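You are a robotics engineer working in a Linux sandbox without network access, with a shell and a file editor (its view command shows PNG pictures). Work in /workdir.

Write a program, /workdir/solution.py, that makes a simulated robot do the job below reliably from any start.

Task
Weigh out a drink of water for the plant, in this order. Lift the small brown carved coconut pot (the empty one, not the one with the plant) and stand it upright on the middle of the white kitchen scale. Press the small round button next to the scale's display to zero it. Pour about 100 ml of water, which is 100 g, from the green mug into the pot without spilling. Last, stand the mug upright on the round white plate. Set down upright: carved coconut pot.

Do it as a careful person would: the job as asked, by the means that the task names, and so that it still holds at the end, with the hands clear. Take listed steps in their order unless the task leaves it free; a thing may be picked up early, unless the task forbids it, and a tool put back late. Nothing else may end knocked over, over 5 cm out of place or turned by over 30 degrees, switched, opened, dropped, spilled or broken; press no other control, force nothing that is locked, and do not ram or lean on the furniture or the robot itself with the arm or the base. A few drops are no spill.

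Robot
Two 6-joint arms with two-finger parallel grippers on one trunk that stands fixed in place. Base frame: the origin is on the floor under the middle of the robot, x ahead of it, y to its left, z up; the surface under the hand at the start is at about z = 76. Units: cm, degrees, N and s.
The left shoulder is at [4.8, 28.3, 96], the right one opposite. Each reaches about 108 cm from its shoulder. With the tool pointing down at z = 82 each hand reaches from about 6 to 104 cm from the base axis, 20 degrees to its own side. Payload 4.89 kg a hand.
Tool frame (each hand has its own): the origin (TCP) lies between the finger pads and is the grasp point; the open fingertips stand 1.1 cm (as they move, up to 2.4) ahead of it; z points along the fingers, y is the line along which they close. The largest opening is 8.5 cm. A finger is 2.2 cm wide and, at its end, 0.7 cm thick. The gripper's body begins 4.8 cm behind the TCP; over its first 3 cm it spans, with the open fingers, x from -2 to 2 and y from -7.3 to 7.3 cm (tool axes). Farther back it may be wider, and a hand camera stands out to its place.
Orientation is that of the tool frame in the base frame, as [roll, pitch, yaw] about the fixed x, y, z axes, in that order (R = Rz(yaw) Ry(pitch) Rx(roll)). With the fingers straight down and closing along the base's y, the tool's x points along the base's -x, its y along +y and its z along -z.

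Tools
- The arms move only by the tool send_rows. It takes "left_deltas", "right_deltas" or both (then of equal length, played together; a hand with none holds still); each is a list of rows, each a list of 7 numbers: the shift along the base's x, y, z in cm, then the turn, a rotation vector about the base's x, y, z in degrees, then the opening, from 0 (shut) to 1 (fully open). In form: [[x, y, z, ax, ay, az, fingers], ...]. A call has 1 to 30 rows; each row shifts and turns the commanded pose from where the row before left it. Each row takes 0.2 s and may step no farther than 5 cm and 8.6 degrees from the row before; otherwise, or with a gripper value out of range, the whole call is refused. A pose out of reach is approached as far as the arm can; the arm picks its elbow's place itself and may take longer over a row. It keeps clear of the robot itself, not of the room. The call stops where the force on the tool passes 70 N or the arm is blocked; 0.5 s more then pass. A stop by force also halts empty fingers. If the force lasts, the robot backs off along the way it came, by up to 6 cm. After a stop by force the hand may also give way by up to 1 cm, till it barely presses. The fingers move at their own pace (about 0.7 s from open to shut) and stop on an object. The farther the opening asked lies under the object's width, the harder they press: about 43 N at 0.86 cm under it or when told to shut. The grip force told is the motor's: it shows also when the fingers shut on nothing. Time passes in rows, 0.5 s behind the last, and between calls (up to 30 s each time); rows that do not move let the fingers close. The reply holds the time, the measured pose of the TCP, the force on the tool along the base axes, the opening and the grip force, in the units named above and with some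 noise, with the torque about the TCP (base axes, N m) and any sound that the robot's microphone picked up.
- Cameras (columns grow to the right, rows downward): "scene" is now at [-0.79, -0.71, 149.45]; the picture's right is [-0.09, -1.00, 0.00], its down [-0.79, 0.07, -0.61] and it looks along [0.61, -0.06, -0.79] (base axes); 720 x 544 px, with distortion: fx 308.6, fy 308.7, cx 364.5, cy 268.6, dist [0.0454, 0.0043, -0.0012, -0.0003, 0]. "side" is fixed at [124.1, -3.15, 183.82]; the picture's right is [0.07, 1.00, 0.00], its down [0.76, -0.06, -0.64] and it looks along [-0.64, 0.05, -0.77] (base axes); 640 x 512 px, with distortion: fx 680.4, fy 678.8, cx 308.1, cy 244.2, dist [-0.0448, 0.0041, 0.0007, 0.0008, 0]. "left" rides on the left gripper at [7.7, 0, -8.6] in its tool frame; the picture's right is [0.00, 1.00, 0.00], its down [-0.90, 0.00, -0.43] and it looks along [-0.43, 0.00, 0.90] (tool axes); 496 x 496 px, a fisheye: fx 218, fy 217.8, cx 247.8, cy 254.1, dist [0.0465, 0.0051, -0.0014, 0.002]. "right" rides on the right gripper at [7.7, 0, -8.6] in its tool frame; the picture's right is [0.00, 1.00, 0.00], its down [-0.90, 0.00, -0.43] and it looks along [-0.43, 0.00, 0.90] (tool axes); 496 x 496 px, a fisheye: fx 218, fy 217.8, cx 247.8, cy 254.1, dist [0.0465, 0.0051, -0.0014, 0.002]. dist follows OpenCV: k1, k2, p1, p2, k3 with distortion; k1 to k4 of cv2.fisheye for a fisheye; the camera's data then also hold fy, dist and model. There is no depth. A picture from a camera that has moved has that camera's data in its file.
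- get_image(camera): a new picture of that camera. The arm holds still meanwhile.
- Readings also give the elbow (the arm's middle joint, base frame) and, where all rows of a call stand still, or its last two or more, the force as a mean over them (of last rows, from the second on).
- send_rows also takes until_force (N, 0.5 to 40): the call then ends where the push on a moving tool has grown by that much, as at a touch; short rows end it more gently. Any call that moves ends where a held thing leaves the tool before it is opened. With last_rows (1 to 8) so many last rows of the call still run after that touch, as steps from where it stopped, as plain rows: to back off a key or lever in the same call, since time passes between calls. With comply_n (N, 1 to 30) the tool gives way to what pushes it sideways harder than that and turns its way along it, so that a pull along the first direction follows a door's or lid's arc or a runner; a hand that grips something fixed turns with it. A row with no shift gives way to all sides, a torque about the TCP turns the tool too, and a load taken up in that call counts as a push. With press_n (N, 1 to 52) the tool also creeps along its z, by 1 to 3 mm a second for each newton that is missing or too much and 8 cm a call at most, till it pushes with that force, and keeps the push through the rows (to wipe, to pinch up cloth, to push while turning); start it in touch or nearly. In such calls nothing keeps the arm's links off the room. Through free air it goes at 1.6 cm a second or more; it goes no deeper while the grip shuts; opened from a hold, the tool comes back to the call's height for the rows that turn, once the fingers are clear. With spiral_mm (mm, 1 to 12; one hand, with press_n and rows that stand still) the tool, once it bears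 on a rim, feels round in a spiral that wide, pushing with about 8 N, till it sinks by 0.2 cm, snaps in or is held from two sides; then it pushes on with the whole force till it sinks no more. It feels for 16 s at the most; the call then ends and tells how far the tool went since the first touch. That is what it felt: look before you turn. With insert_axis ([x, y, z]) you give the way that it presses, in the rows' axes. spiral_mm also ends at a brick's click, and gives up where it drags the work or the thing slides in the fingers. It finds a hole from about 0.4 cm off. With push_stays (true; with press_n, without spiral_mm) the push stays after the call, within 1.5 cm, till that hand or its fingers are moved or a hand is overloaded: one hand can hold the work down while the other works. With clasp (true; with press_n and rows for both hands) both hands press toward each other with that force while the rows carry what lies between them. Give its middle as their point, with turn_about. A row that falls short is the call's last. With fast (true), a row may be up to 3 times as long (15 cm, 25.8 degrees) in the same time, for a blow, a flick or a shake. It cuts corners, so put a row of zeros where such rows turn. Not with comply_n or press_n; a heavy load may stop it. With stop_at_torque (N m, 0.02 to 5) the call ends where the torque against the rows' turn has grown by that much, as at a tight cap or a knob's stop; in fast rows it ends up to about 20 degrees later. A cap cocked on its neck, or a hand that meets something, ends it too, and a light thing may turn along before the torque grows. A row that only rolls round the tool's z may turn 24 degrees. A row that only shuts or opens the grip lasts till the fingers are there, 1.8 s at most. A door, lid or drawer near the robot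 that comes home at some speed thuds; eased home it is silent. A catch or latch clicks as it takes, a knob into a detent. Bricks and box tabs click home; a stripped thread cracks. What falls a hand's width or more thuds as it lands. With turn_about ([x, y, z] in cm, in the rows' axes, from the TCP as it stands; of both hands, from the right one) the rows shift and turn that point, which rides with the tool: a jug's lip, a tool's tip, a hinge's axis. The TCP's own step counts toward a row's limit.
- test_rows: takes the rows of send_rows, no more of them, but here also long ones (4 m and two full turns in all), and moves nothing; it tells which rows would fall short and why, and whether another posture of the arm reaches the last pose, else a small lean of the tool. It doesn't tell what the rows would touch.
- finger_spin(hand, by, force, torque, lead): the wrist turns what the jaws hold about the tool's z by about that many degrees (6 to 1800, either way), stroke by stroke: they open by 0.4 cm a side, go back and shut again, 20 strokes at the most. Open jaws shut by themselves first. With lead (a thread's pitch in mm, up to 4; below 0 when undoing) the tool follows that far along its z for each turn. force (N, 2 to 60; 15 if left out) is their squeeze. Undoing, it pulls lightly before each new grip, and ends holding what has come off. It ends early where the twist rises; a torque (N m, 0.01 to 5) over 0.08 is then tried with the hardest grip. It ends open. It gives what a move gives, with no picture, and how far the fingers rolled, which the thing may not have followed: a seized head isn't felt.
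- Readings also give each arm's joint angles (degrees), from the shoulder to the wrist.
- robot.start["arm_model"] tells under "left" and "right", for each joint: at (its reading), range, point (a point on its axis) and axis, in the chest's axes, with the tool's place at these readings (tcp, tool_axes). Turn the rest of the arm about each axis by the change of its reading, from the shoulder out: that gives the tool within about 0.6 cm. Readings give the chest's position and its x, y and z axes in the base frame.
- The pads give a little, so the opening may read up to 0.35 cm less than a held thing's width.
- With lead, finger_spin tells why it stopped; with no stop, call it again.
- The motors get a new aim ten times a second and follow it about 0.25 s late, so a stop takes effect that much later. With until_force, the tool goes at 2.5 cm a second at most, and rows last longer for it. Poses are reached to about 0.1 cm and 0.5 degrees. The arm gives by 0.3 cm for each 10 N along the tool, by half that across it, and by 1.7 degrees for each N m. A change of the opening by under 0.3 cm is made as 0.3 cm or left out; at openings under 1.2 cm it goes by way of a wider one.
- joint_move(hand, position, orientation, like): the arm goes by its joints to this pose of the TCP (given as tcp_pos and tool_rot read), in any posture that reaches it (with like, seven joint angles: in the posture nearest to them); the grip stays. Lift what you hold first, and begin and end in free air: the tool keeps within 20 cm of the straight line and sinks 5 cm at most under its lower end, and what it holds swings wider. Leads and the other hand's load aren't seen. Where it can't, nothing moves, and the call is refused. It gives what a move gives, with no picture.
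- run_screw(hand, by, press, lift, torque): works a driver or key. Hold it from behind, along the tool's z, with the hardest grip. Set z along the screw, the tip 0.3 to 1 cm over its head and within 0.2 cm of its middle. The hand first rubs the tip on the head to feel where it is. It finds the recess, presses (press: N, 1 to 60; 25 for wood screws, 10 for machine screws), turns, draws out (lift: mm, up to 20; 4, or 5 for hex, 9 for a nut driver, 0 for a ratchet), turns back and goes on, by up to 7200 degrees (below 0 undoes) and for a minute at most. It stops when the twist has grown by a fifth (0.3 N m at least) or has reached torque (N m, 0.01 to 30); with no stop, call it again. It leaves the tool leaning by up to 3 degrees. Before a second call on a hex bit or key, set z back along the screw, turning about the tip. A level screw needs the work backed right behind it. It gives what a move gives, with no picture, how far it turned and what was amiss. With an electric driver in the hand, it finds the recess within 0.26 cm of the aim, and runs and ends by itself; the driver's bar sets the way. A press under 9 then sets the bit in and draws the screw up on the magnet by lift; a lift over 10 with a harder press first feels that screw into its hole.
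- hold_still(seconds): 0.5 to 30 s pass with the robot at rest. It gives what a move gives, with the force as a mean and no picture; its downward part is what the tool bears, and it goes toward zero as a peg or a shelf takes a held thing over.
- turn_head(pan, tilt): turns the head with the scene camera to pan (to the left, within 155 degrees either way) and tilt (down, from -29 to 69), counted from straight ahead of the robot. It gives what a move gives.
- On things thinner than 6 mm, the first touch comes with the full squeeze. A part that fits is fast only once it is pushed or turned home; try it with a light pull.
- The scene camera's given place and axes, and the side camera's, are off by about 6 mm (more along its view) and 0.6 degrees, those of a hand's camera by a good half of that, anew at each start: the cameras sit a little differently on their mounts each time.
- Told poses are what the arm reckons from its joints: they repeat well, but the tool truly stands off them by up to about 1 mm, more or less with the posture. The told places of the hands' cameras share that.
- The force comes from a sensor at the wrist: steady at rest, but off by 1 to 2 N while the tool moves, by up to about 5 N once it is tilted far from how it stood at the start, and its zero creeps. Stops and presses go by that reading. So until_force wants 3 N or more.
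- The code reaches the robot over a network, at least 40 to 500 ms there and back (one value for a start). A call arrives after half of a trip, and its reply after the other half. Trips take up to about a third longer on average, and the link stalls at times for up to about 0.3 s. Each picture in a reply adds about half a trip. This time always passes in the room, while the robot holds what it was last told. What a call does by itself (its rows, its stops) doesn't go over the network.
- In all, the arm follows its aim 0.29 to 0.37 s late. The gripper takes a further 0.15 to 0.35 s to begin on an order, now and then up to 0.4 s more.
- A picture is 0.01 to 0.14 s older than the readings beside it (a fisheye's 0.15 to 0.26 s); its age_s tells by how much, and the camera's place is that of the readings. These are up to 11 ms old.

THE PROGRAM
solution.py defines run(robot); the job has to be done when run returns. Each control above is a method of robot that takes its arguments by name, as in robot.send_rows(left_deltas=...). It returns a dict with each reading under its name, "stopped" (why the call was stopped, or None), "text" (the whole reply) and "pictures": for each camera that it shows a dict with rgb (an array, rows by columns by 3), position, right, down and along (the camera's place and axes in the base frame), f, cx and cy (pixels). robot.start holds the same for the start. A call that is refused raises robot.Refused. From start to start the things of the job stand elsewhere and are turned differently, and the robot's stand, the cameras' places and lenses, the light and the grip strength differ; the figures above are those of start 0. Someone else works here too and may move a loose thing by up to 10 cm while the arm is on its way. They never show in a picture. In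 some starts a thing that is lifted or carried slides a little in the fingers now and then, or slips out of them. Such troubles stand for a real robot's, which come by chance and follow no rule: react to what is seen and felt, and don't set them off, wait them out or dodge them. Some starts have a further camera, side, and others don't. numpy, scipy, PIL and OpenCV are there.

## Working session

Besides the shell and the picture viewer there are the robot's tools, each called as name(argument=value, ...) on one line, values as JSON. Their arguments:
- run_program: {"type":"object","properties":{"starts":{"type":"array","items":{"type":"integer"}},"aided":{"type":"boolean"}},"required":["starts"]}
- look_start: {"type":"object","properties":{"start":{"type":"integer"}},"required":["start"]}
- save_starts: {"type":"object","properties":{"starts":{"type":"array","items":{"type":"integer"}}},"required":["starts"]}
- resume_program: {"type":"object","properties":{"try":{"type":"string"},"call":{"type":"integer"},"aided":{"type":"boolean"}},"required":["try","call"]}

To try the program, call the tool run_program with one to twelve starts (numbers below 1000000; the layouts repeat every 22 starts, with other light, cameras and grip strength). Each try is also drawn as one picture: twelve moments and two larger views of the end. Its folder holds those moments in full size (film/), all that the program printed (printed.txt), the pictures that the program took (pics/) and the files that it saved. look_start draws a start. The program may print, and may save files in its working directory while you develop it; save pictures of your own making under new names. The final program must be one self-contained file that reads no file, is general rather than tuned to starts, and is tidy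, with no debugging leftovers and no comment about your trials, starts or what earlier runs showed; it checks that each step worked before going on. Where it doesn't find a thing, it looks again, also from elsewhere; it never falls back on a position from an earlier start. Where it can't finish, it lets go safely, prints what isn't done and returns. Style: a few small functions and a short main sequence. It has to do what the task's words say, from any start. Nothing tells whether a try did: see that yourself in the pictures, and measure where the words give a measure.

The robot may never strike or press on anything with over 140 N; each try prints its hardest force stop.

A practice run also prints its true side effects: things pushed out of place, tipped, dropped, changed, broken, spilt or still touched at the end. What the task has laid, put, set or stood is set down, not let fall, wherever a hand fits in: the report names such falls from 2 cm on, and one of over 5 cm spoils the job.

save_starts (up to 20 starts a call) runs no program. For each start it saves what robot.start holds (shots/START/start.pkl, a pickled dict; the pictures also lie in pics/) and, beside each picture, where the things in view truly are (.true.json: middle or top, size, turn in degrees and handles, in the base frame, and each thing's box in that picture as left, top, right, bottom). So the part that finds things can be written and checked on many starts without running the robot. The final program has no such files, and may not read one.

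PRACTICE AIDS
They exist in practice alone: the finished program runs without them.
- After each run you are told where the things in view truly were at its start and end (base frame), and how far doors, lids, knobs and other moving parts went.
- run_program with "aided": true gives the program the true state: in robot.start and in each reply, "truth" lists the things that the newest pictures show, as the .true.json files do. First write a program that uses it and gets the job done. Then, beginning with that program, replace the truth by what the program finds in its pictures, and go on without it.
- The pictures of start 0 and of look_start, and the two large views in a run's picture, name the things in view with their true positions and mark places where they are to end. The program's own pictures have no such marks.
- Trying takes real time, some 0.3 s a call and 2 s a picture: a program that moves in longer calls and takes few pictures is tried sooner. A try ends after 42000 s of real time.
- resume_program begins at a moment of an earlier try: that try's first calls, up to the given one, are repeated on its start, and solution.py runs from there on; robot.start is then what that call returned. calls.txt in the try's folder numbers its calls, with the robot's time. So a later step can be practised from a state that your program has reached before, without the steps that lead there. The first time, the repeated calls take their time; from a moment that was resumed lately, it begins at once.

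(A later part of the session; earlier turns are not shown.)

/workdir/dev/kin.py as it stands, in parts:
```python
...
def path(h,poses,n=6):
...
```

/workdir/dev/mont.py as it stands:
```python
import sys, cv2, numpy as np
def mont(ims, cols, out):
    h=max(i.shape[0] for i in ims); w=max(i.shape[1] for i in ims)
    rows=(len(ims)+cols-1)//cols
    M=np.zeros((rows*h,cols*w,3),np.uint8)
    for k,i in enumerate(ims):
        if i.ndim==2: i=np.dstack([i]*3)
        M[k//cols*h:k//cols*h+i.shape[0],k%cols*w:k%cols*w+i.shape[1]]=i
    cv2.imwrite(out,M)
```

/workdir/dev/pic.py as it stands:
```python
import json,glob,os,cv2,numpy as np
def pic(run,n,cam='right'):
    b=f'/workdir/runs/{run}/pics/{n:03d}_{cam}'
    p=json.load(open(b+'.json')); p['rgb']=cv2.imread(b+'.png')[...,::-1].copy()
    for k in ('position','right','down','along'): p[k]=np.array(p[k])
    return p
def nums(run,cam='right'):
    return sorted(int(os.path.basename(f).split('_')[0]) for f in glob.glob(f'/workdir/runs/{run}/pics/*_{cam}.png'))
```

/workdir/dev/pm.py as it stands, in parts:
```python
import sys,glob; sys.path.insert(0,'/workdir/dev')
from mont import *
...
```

run_program(starts=[146,137,158,159,160,161,162,163,164,165,166,167])

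```text
start 146: the program ran to its end; ended at 348 s after 208 calls; force stops 0; side effects: none; picture: runs/034_start146/film.png
truly, at the start (base frame, cm): carved coconut bowl middle [63.8, 15.2, 82.3], turned 180.0 degrees; kitchen scale pan top [66.8, -10.0, 77.8], turned -90.0 degrees; kitchen scale tare button middle [56.4, -15.5, 77.9], slid to -0.0 (shut 0.0, open 0.2); mug middle [36.2, 1.3, 80.3], turned -126.0 degrees; dessert plate middle [37.7, -30.7, 77.0], turned 39.0 degrees; jade plant middle [61.0, 27.5, 85.4], turned 180.0 degrees
truly, at the end (base frame, cm): carved coconut bowl middle [67.0, -9.8, 83.7], turned -164.0 degrees; kitchen scale pan top [66.8, -10.0, 77.8], turned -90.0 degrees; kitchen scale tare button middle [56.4, -15.5, 77.9], slid to -0.0 (shut 0.0, open 0.2); mug middle [37.6, -32.1, 81.1], turned -97.0 degrees; dessert plate middle [37.7, -30.7, 77.0], turned 39.0 degrees; jade plant middle [61.0, 27.5, 85.4], turned 180.0 degrees
truly, parts that move: kitchen scale tare button slides from 0 (shut) to 2 (open) mm: -0 at the start, -0 to 1.1 on the way, -0 at the end
Done: the pot holds 99 g of water.

start 137: the program ran to its end; ended at 313 s after 204 calls; force stops 0; side effects: none; picture: runs/034_start137/film.png
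truly, at the start (base frame, cm): carved coconut bowl middle [63.8, 10.2, 82.3], turned 180.0 degrees; kitchen scale pan top [66.8, -15.0, 77.8], turned -90.0 degrees; kitchen scale tare button middle [56.4, -20.5, 77.9], slid to -0.0 (shut 0.0, open 0.2); mug middle [40.6, 1.4, 80.3], turned -50.0 degrees; dessert plate middle [35.0, -26.7, 77.0], turned 35.0 degrees; jade plant middle [61.0, 22.5, 85.4], turned 180.0 degrees
truly, at the end (base frame, cm): carved coconut bowl middle [67.0, -14.7, 83.7], turned -168.0 degrees; kitchen scale pan top [66.8, -15.0, 77.8], turned -90.0 degrees; kitchen scale tare button middle [56.4, -20.5, 77.9], slid to -0.0 (shut 0.0, open 0.2); mug middle [34.9, -28.1, 81.1], turned -96.0 degrees; dessert plate middle [35.0, -26.7, 77.0], turned 35.0 degrees; jade plant middle [61.0, 22.5, 85.4], turned 180.0 degrees
truly, parts that move: kitchen scale tare button slides from 0 (shut) to 2 (open) mm: -0 at the start, -0 to 1.1 on the way, -0 at the end
Done: the pot holds 101 g of water.

start 158: the program ran to its end; ended at 299 s after 201 calls; force stops 0; side effects: none; picture: runs/034_start158/film.png
truly, at the start (base frame, cm): carved coconut bowl middle [58.8, 20.2, 82.3], turned 180.0 degrees; kitchen scale pan top [61.8, -5.0, 77.8], turned -90.0 degrees; kitchen scale tare button middle [51.4, -10.5, 77.9], slid to -0.0 (shut 0.0, open 0.2); mug middle [30.0, 8.8, 80.3], turned -46.0 degrees; dessert plate middle [35.4, -34.0, 77.0], turned -88.0 degrees; jade plant middle [56.0, 32.5, 85.4], turned 180.0 degrees; glass table mat middle [65.0, 27.3, 76.2], turned 180.0 degrees; lighter middle [68.6, 28.5, 76.9], turned -138.0 degrees
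truly, at the end (base frame, cm): carved coconut bowl middle [62.1, -4.9, 83.7], turned -171.0 degrees; kitchen scale pan top [61.8, -5.0, 77.8], turned -90.0 degrees; kitchen scale tare button middle [51.4, -10.5, 77.9], slid to -0.0 (shut 0.0, open 0.2); mug middle [35.2, -35.4, 81.1], turned -97.0 degrees; dessert plate middle [35.4, -34.0, 77.0], turned -88.0 degrees; jade plant middle [56.0, 32.5, 85.4], turned 180.0 degrees
truly, parts that move: kitchen scale tare button slides from 0 (shut) to 2 (open) mm: -0 at the start, -0 to 1.6 on the way, -0 at the end
Done: the pot holds 99 g of water.

start 159: the program ran to its end; ended at 297 s after 205 calls; force stops 0; side effects: none; picture: runs/034_start159/film.png
truly, at the start (base frame, cm): carved coconut bowl middle [63.8, 10.2, 82.3], turned 180.0 degrees; kitchen scale pan top [66.8, -15.0, 77.8], turned -90.0 degrees; kitchen scale tare button middle [56.4, -20.5, 77.9], slid to -0.0 (shut 0.0, open 0.2); mug middle [40.6, 1.4, 80.3], turned -50.0 degrees; dessert plate middle [35.0, -26.7, 77.0], turned 35.0 degrees; jade plant middle [61.0, 22.5, 85.4], turned 180.0 degrees; kitchen scale middle [65.0, -15.0, 76.9], turned -90.0 degrees
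truly, at the end (base frame, cm): carved coconut bowl middle [67.0, -15.1, 83.7], turned -149.0 degrees; kitchen scale pan top [66.8, -15.0, 77.8], turned -90.0 degrees; kitchen scale tare button middle [56.4, -20.5, 77.9], slid to -0.0 (shut 0.0, open 0.2); mug middle [34.8, -28.1, 81.1], turned -96.0 degrees; dessert plate middle [35.0, -26.7, 77.0], turned 35.0 degrees; jade plant middle [61.0, 22.5, 85.4], turned 180.0 degrees
truly, parts that move: kitchen scale tare button slides from 0 (shut) to 2 (open) mm: -0 at the start, -0 to 1.4 on the way, -0 at the end
Done: the pot holds 100 g of water.

start 160: the program ran to its end; ended at 301 s after 206 calls; force stops 0; side effects: none; picture: runs/034_start160/film.png
truly, at the start (base frame, cm): carved coconut bowl middle [63.8, 10.2, 82.3], turned 180.0 degrees; kitchen scale pan top [66.8, -15.0, 77.8], turned -90.0 degrees; kitchen scale tare button middle [56.4, -20.5, 77.9], slid to -0.0 (shut 0.0, open 0.2); mug middle [40.4, -16.9, 80.3], turned 26.0 degrees; dessert plate middle [47.8, -37.6, 77.0], turned -73.0 degrees; jade plant middle [61.0, 22.5, 85.4], turned 180.0 degrees; kitchen scale middle [65.0, -15.0, 76.9], turned -90.0 degrees
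truly, at the end (base frame, cm): carved coconut bowl middle [67.2, -15.0, 83.7], turned -174.0 degrees; kitchen scale pan top [66.8, -15.0, 77.8], turned -90.0 degrees; kitchen scale tare button middle [56.4, -20.5, 77.9], slid to -0.0 (shut 0.0, open 0.2); mug middle [49.1, -38.2, 81.1], turned -24.0 degrees; dessert plate middle [47.8, -37.6, 77.0], turned -73.0 degrees; jade plant middle [61.0, 22.5, 85.4], turned 180.0 degrees
truly, parts that move: kitchen scale tare button slides from 0 (shut) to 2 (open) mm: -0 at the start, -0 to 1.2 on the way, -0 at the end
Done: the pot holds 97 g of water.

start 161: the program ran to its end; ended at 367 s after 207 calls; force stops 0; side effects: none; picture: runs/034_start161/film.png
truly, at the start (base frame, cm): carved coconut bowl middle [63.8, 15.2, 82.3], turned 180.0 degrees; kitchen scale pan top [66.8, -10.0, 77.8], turned -90.0 degrees; kitchen scale tare button middle [56.4, -15.5, 77.9], slid to -0.0 (shut 0.0, open 0.2); mug middle [31.1, 3.0, 80.3], turned -166.0 degrees; dessert plate middle [39.8, -20.8, 77.0], turned 54.0 degrees; jade plant middle [61.0, 27.5, 85.4], turned 180.0 degrees
truly, at the end (base frame, cm): carved coconut bowl middle [66.9, -9.9, 83.7], turned -178.0 degrees; kitchen scale pan top [66.8, -10.0, 77.8], turned -90.0 degrees; kitchen scale tare button middle [56.4, -15.5, 77.9], slid to -0.0 (shut 0.0, open 0.2); mug middle [41.1, -21.4, 81.1], turned -23.0 degrees; dessert plate middle [39.8, -20.8, 77.0], turned 54.0 degrees; jade plant middle [61.0, 27.5, 85.4], turned 180.0 degrees
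truly, parts that move: kitchen scale tare button slides from 0 (shut) to 2 (open) mm: -0 at the start, -0 to 1.2 on the way, -0 at the end
Done: the pot holds 104 g of water.

start 162: the program ran to its end; ended at 514 s after 296 calls; force stops 0; side effects: none; picture: runs/034_start162/film.png
truly, at the start (base frame, cm): carved coconut bowl middle [63.8, 15.2, 82.3], turned 180.0 degrees; kitchen scale pan top [66.8, -10.0, 77.8], turned -90.0 degrees; kitchen scale tare button middle [56.4, -15.5, 77.9], slid to -0.0 (shut 0.0, open 0.2); mug middle [44.3, 2.5, 80.3], turned 172.0 degrees; dessert plate middle [50.4, -38.8, 77.0], turned 14.0 degrees; jade plant middle [61.0, 27.5, 85.4], turned 180.0 degrees; glass table mat middle [70.0, 22.3, 76.2], turned 180.0 degrees; lighter middle [73.6, 23.5, 76.9], turned -138.0 degrees; kitchen scale middle [65.0, -10.0, 76.9], turned -90.0 degrees
truly, at the end (base frame, cm): carved coconut bowl middle [66.9, -10.1, 83.7], turned -170.0 degrees; kitchen scale pan top [66.8, -10.0, 77.8], turned -90.0 degrees; kitchen scale tare button middle [56.4, -15.5, 77.9], slid to -0.0 (shut 0.0, open 0.2); mug middle [51.6, -39.4, 81.1], turned -24.0 degrees; dessert plate middle [50.4, -38.8, 77.0], turned 14.0 degrees; jade plant middle [61.0, 27.5, 85.4], turned 180.0 degrees
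truly, parts that move: kitchen scale tare button slides from 0 (shut) to 2 (open) mm: -0 at the start, -0 to 1.4 on the way, -0 at the end
Done: the pot holds 92 g of water.

start 163: the program ran to its end; ended at 203 s after 161 calls; force stops 0; side effects: coconut lantern tipped; picture: runs/034_start163/film.png
truly, at the start (base frame, cm): carved coconut bowl middle [63.8, 20.2, 82.3], turned -180.0 degrees; kitchen scale pan top [66.8, -5.0, 77.8], turned -90.0 degrees; kitchen scale tare button middle [56.4, -10.5, 77.9], slid to -0.0 (shut 0.0, open 0.2); mug middle [42.8, 8.7, 80.3], turned -9.0 degrees; dessert plate middle [53.7, -24.8, 77.0], turned -177.0 degrees; jade plant middle [61.0, 32.5, 85.4], turned -180.0 degrees; kitchen scale middle [65.0, -5.0, 76.9], turned -90.0 degrees
truly, at the end (base frame, cm): carved coconut bowl middle [78.5, 11.5, 80.2], turned -118.0 degrees; kitchen scale pan top [66.8, -5.0, 77.8], turned -90.0 degrees; kitchen scale tare button middle [56.4, -10.5, 77.9], slid to -0.0 (shut 0.0, open 0.2); mug middle [42.8, 8.7, 80.3], turned -9.0 degrees; dessert plate middle [53.7, -24.8, 77.0], turned -177.0 degrees; jade plant middle [61.0, 32.5, 85.4], turned -180.0 degrees
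truly, parts that move: kitchen scale tare button slides from 0 (shut) to 2 (open) mm: -0 at the start, -0 to -0 on the way, -0 at the end
Not done: stand pot on scale, zero scale, pour and stand mug on plate, check pot. Reason: the pot can't be found standing on the table.

start 164: the program ran to its end; ended at 388 s after 262 calls; force stops 0; side effects: none; picture: runs/034_start164/film.png
truly, at the start (base frame, cm): carved coconut bowl middle [63.8, 15.2, 82.3], turned 180.0 degrees; kitchen scale pan top [66.8, -10.0, 77.8], turned -90.0 degrees; kitchen scale tare button middle [56.4, -15.5, 77.9], slid to -0.0 (shut 0.0, open 0.2); mug middle [46.2, 4.2, 80.3], turned 95.0 degrees; dessert plate middle [54.3, -37.1, 77.0], turned -58.0 degrees; jade plant middle [61.0, 27.5, 85.4], turned 180.0 degrees; glass table mat middle [70.0, 22.3, 76.2], turned 180.0 degrees; lighter middle [73.6, 23.5, 76.9], turned -138.0 degrees
truly, at the end (base frame, cm): carved coconut bowl middle [67.0, -9.7, 83.7], turned -173.0 degrees; kitchen scale pan top [66.8, -10.0, 77.8], turned -90.0 degrees; kitchen scale tare button middle [56.4, -15.5, 77.9], slid to -0.0 (shut 0.0, open 0.2); mug middle [55.5, -37.8, 81.1], turned -24.0 degrees; dessert plate middle [54.3, -37.1, 77.0], turned -58.0 degrees; jade plant middle [61.0, 27.5, 85.4], turned 180.0 degrees
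truly, parts that move: kitchen scale tare button slides from 0 (shut) to 2 (open) mm: -0 at the start, -0 to 1 on the way, -0 at the end
Done: the pot holds 92 g of water.

start 165: the program ran to its end; ended at 367 s after 252 calls; force stops 0; side effects: none; picture: runs/034_start165/film.png
truly, at the start (base frame, cm): carved coconut bowl middle [63.8, 20.2, 82.3], turned 180.0 degrees; kitchen scale pan top [66.8, -5.0, 77.8], turned -90.0 degrees; kitchen scale tare button middle [56.4, -10.5, 77.9], slid to -0.0 (shut 0.0, open 0.2); mug middle [31.6, 9.7, 80.3], turned 93.0 degrees; dessert plate middle [38.0, -22.2, 77.0], turned 27.0 degrees; jade plant middle [61.0, 32.5, 85.4], turned 180.0 degrees; glass table mat middle [70.0, 27.3, 76.2], turned 180.0 degrees; lighter middle [73.6, 28.5, 76.9], turned -138.0 degrees; kitchen scale middle [65.0, -5.0, 76.9], turned -90.0 degrees
truly, at the end (base frame, cm): carved coconut bowl middle [67.2, -5.6, 83.7], turned -144.0 degrees; kitchen scale pan top [66.8, -5.0, 77.8], turned -90.0 degrees; kitchen scale tare button middle [56.4, -10.5, 77.9], slid to -0.0 (shut 0.0, open 0.2); mug middle [39.3, -22.8, 81.1], turned -23.0 degrees; dessert plate middle [38.0, -22.2, 77.0], turned 27.0 degrees; jade plant middle [61.0, 32.5, 85.4], turned 180.0 degrees
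truly, parts that move: kitchen scale tare button slides from 0 (shut) to 2 (open) mm: -0 at the start, -0 to 0.9 on the way, -0 at the end
Done: the pot holds 99 g of water.

start 166: the program ran to its end; ended at 312 s after 206 calls; force stops 0; side effects: none; picture: runs/034_start166/film.png
truly, at the start (base frame, cm): carved coconut bowl middle [63.8, 15.2, 82.3], turned -180.0 degrees; kitchen scale pan top [66.8, -10.0, 77.8], turned -90.0 degrees; kitchen scale tare button middle [56.4, -15.5, 77.9], slid to -0.0 (shut 0.0, open 0.2); mug middle [30.8, -3.6, 80.3], turned 177.0 degrees; dessert plate middle [54.0, -37.9, 77.0], turned 55.0 degrees; jade plant middle [61.0, 27.5, 85.4], turned -180.0 degrees
truly, at the end (base frame, cm): carved coconut bowl middle [66.9, -10.0, 83.7], turned -169.0 degrees; kitchen scale pan top [66.8, -10.0, 77.8], turned -90.0 degrees; kitchen scale tare button middle [56.4, -15.5, 77.9], slid to -0.0 (shut 0.0, open 0.2); mug middle [55.4, -38.6, 81.1], turned -24.0 degrees; dessert plate middle [54.0, -37.9, 77.0], turned 55.0 degrees; jade plant middle [61.0, 27.5, 85.4], turned 180.0 degrees
truly, parts that move: kitchen scale tare button slides from 0 (shut) to 2 (open) mm: -0 at the start, -0 to 1.4 on the way, -0 at the end
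Done: the pot holds 101 g of water.

start 167: the program ran to its end; ended at 305 s after 205 calls; force stops 0; side effects: none; picture: runs/034_start167/film.png
truly, at the start (base frame, cm): carved coconut bowl middle [63.8, 15.2, 82.3], turned 180.0 degrees; kitchen scale pan top [66.8, -10.0, 77.8], turned -90.0 degrees; kitchen scale tare button middle [56.4, -15.5, 77.9], slid to -0.0 (shut 0.0, open 0.2); mug middle [44.9, 0.0, 80.3], turned 44.0 degrees; dessert plate middle [39.0, -21.2, 77.0], turned -178.0 degrees; jade plant middle [61.0, 27.5, 85.4], turned 180.0 degrees; glass table mat middle [70.0, 22.3, 76.2], turned 180.0 degrees; kitchen scale middle [65.0, -10.0, 76.9], turned -90.0 degrees; lighter middle [73.6, 23.5, 76.9], turned -138.0 degrees
truly, at the end (base frame, cm): carved coconut bowl middle [67.0, -9.8, 83.7], turned -179.0 degrees; kitchen scale pan top [66.8, -10.0, 77.8], turned -90.0 degrees; kitchen scale tare button middle [56.4, -15.5, 77.9], slid to -0.0 (shut 0.0, open 0.2); mug middle [40.4, -21.8, 81.1], turned -24.0 degrees; dessert plate middle [39.0, -21.2, 77.0], turned -178.0 degrees; jade plant middle [61.0, 27.5, 85.4], turned 180.0 degrees
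truly, parts that move: kitchen scale tare button slides from 0 (shut) to 2 (open) mm: -0 at the start, -0 to 1.2 on the way, -0 at the end
Done: the pot holds 101 g of water.
```

```bash
cd /workdir; cmp solution.py dev/core.py && echo same; python3 - <<'E'
import sys; sys.path.insert(0,'/workdir/dev')
from pic import *
from mont import mont
R='034_start163'
for c in ('left','right','scene'): print(c,nums(R,c))
ims=[]
for n in [n for n in nums(R,'left') if n>55][:6]:
    im=pic(R,n,'left')['rgb'][...,::-1].copy(); cv2.putText(im,str(n),(10,30),0,1,(0,0,255),2); ims.append(im)
for n in [n for n in nums(R,'scene') if n>80][:2]:
    im=pic(R,n,'scene')['rgb'][20:516,110:606,::-1].copy(); cv2.putText(im,str(n),(10,30),0,1,(0,0,255),2); ims.append(im)
mont(ims,4,'/tmp/l163.png')
E
sed -n 55,100p runs/034_start163/calls.txt
```

```text
same
left [0, 34, 37, 41, 45, 49, 68, 72, 75, 96, 108, 119, 130, 141, 152, 163, 174]
right [0, 8, 12, 15, 19, 23, 97, 109, 120, 131, 142, 153, 164, 175]
scene [0, 3, 30, 56, 58, 60, 62, 91, 93, 95, 103, 105, 107, 114, 116, 118, 125, 127, 129, 136, 138, 140, 147, 149, 151, 158, 160, 162, 169, 171, 173]
55 85.8 s send_rows
56 87.0 s hold_still
57 87.2 s get_image
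58 88.9 s send_rows
59 90.0 s hold_still
60 90.2 s get_image
61 92.1 s send_rows
62 93.3 s hold_still
63 93.4 s get_image
64 98.2 s send_rows
65 100.1 s send_rows
66 101.9 s send_rows
67 104.6 s send_rows
68 106.0 s send_rows
69 107.4 s send_rows
70 109.1 s send_rows
71 110.9 s send_rows
72 112.7 s send_rows
73 117.7 s send_rows
74 118.9 s turn_head
75 119.0 s get_image
76 120.6 s turn_head
77 120.7 s get_image
78 122.6 s turn_head
79 122.8 s get_image
80 123.0 s get_image
81 123.3 s get_image
82 124.8 s send_rows
83 126.5 s send_rows
84 128.3 s send_rows
85 129.7 s turn_head
86 129.8 s get_image
87 131.3 s turn_head
88 131.5 s get_image
89 133.2 s turn_head
90 133.4 s get_image
91 133.6 s get_image
92 133.9 s get_image
93 135.4 s send_rows
94 137.2 s send_rows
95 139.0 s send_rows
96 140.4 s turn_head
97 140.5 s get_image
98 142.0 s turn_head
99 142.2 s get_image
100 143.9 s turn_head
```

View /tmp/l163.png

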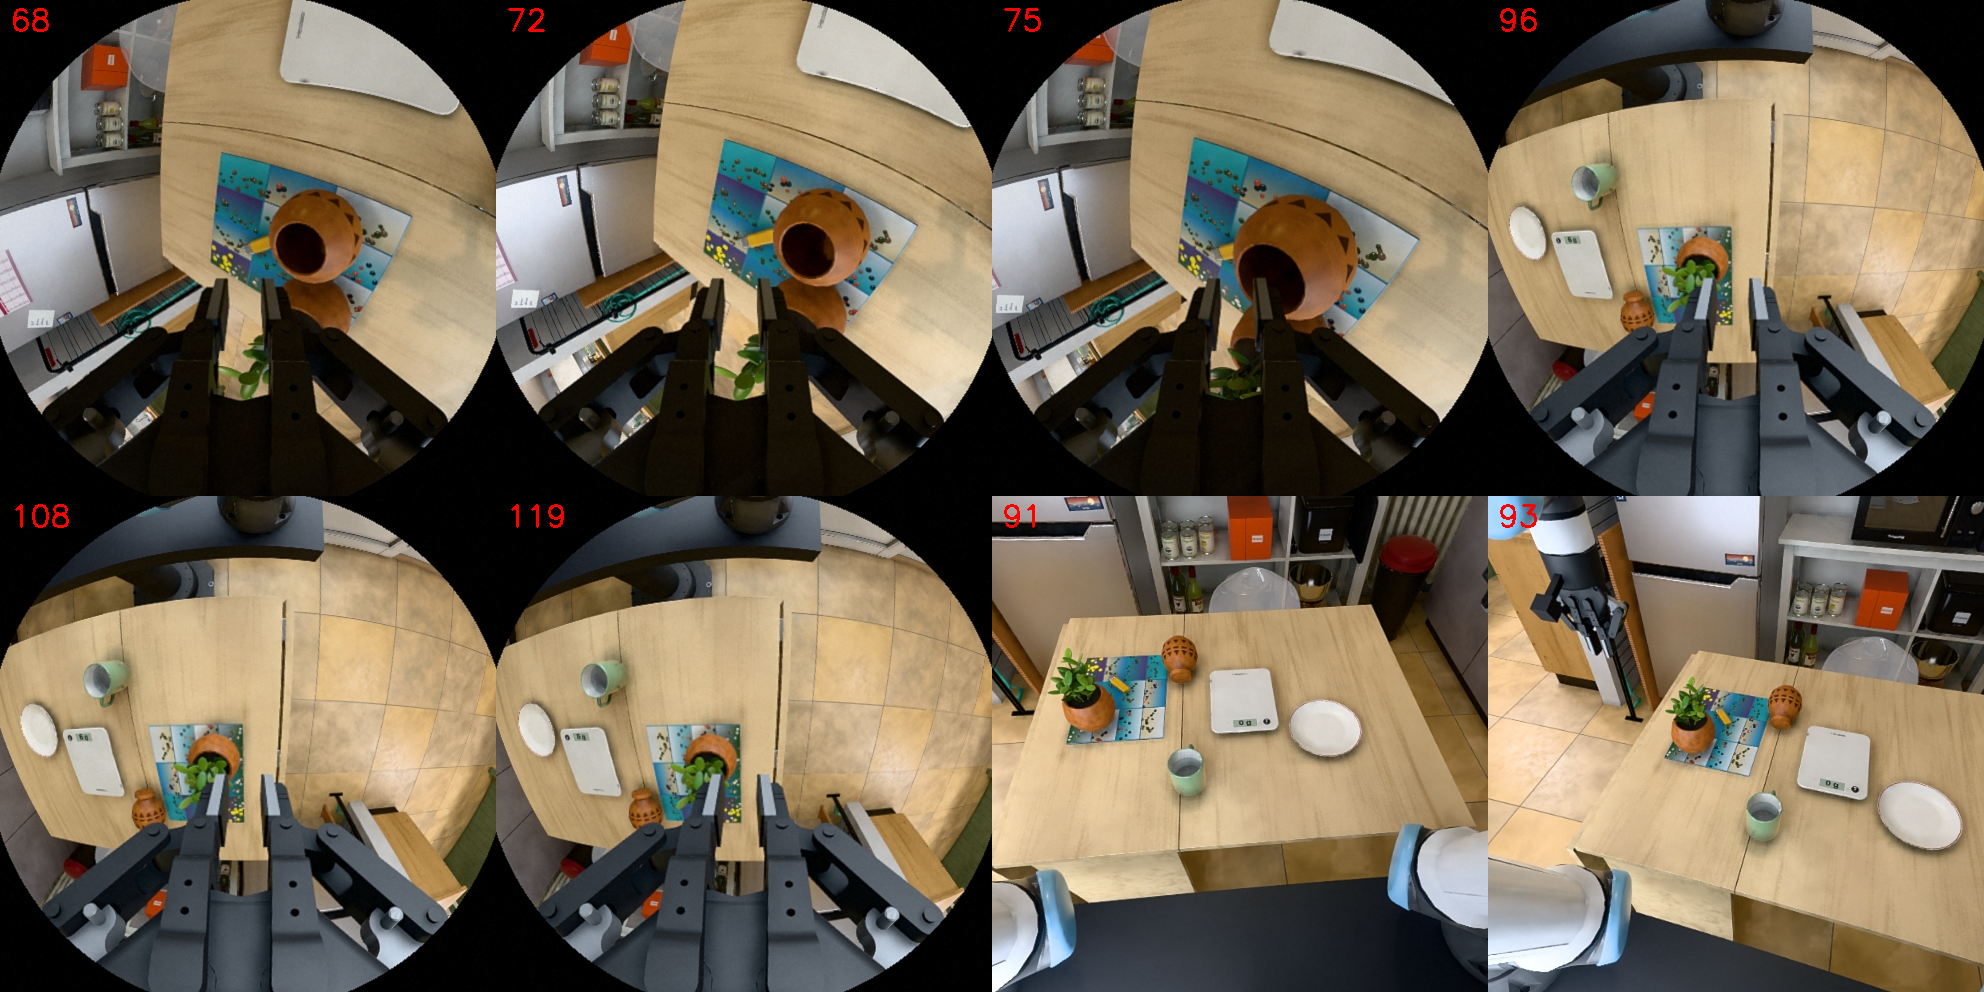

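View /workdir/runs/034_start163/film.png

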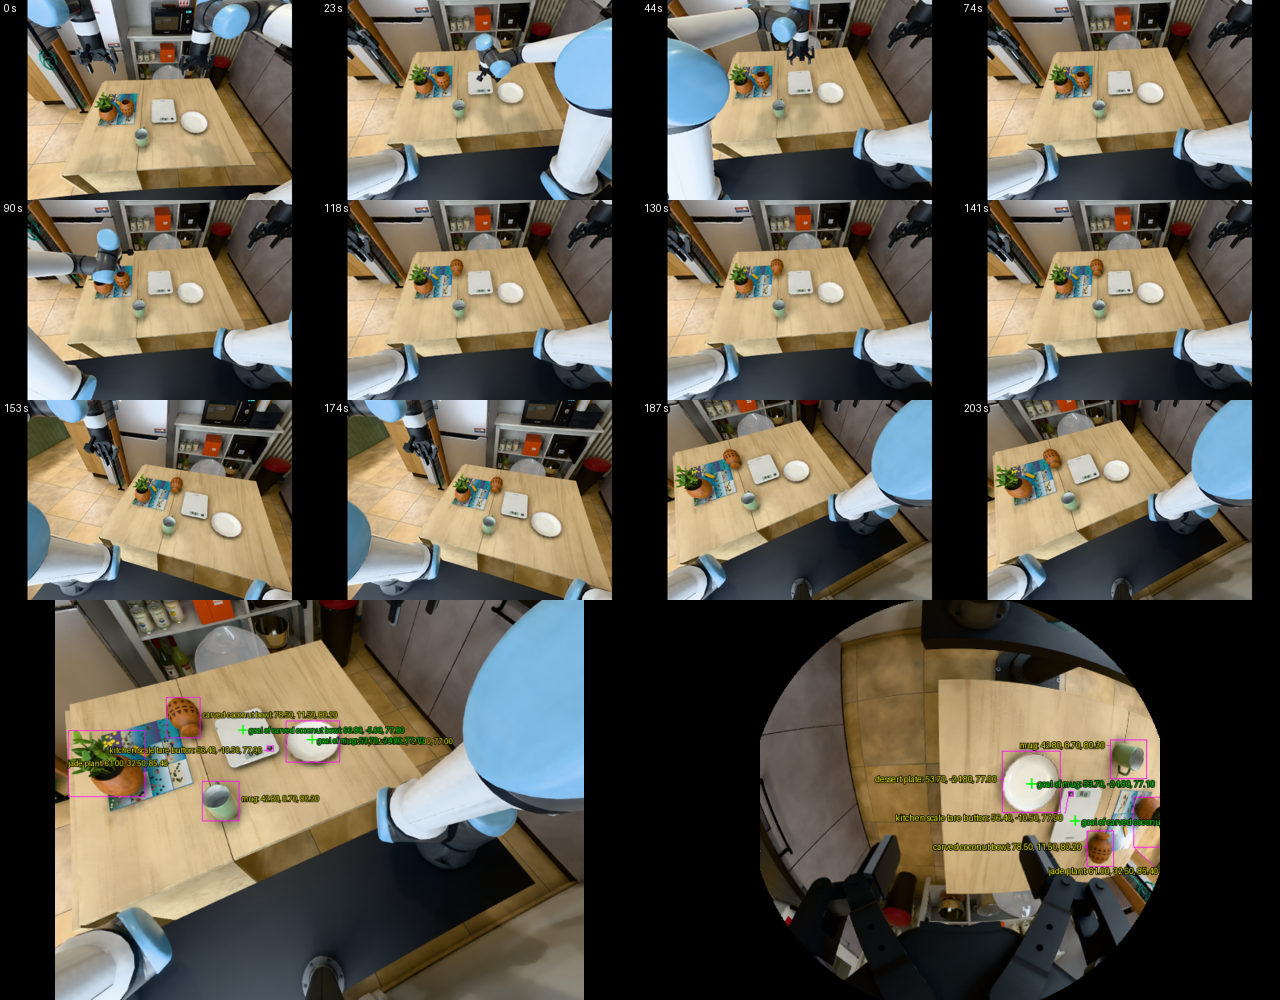

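```bash
cd /workdir; cmp solution.py dev/core.py && echo same; wc -l solution.py; ls; ls tries 2>/dev/null | tail -20
```

```text
same
746 solution.py
dev
pics
runs
shots
solution.py
start0
t1.py
```

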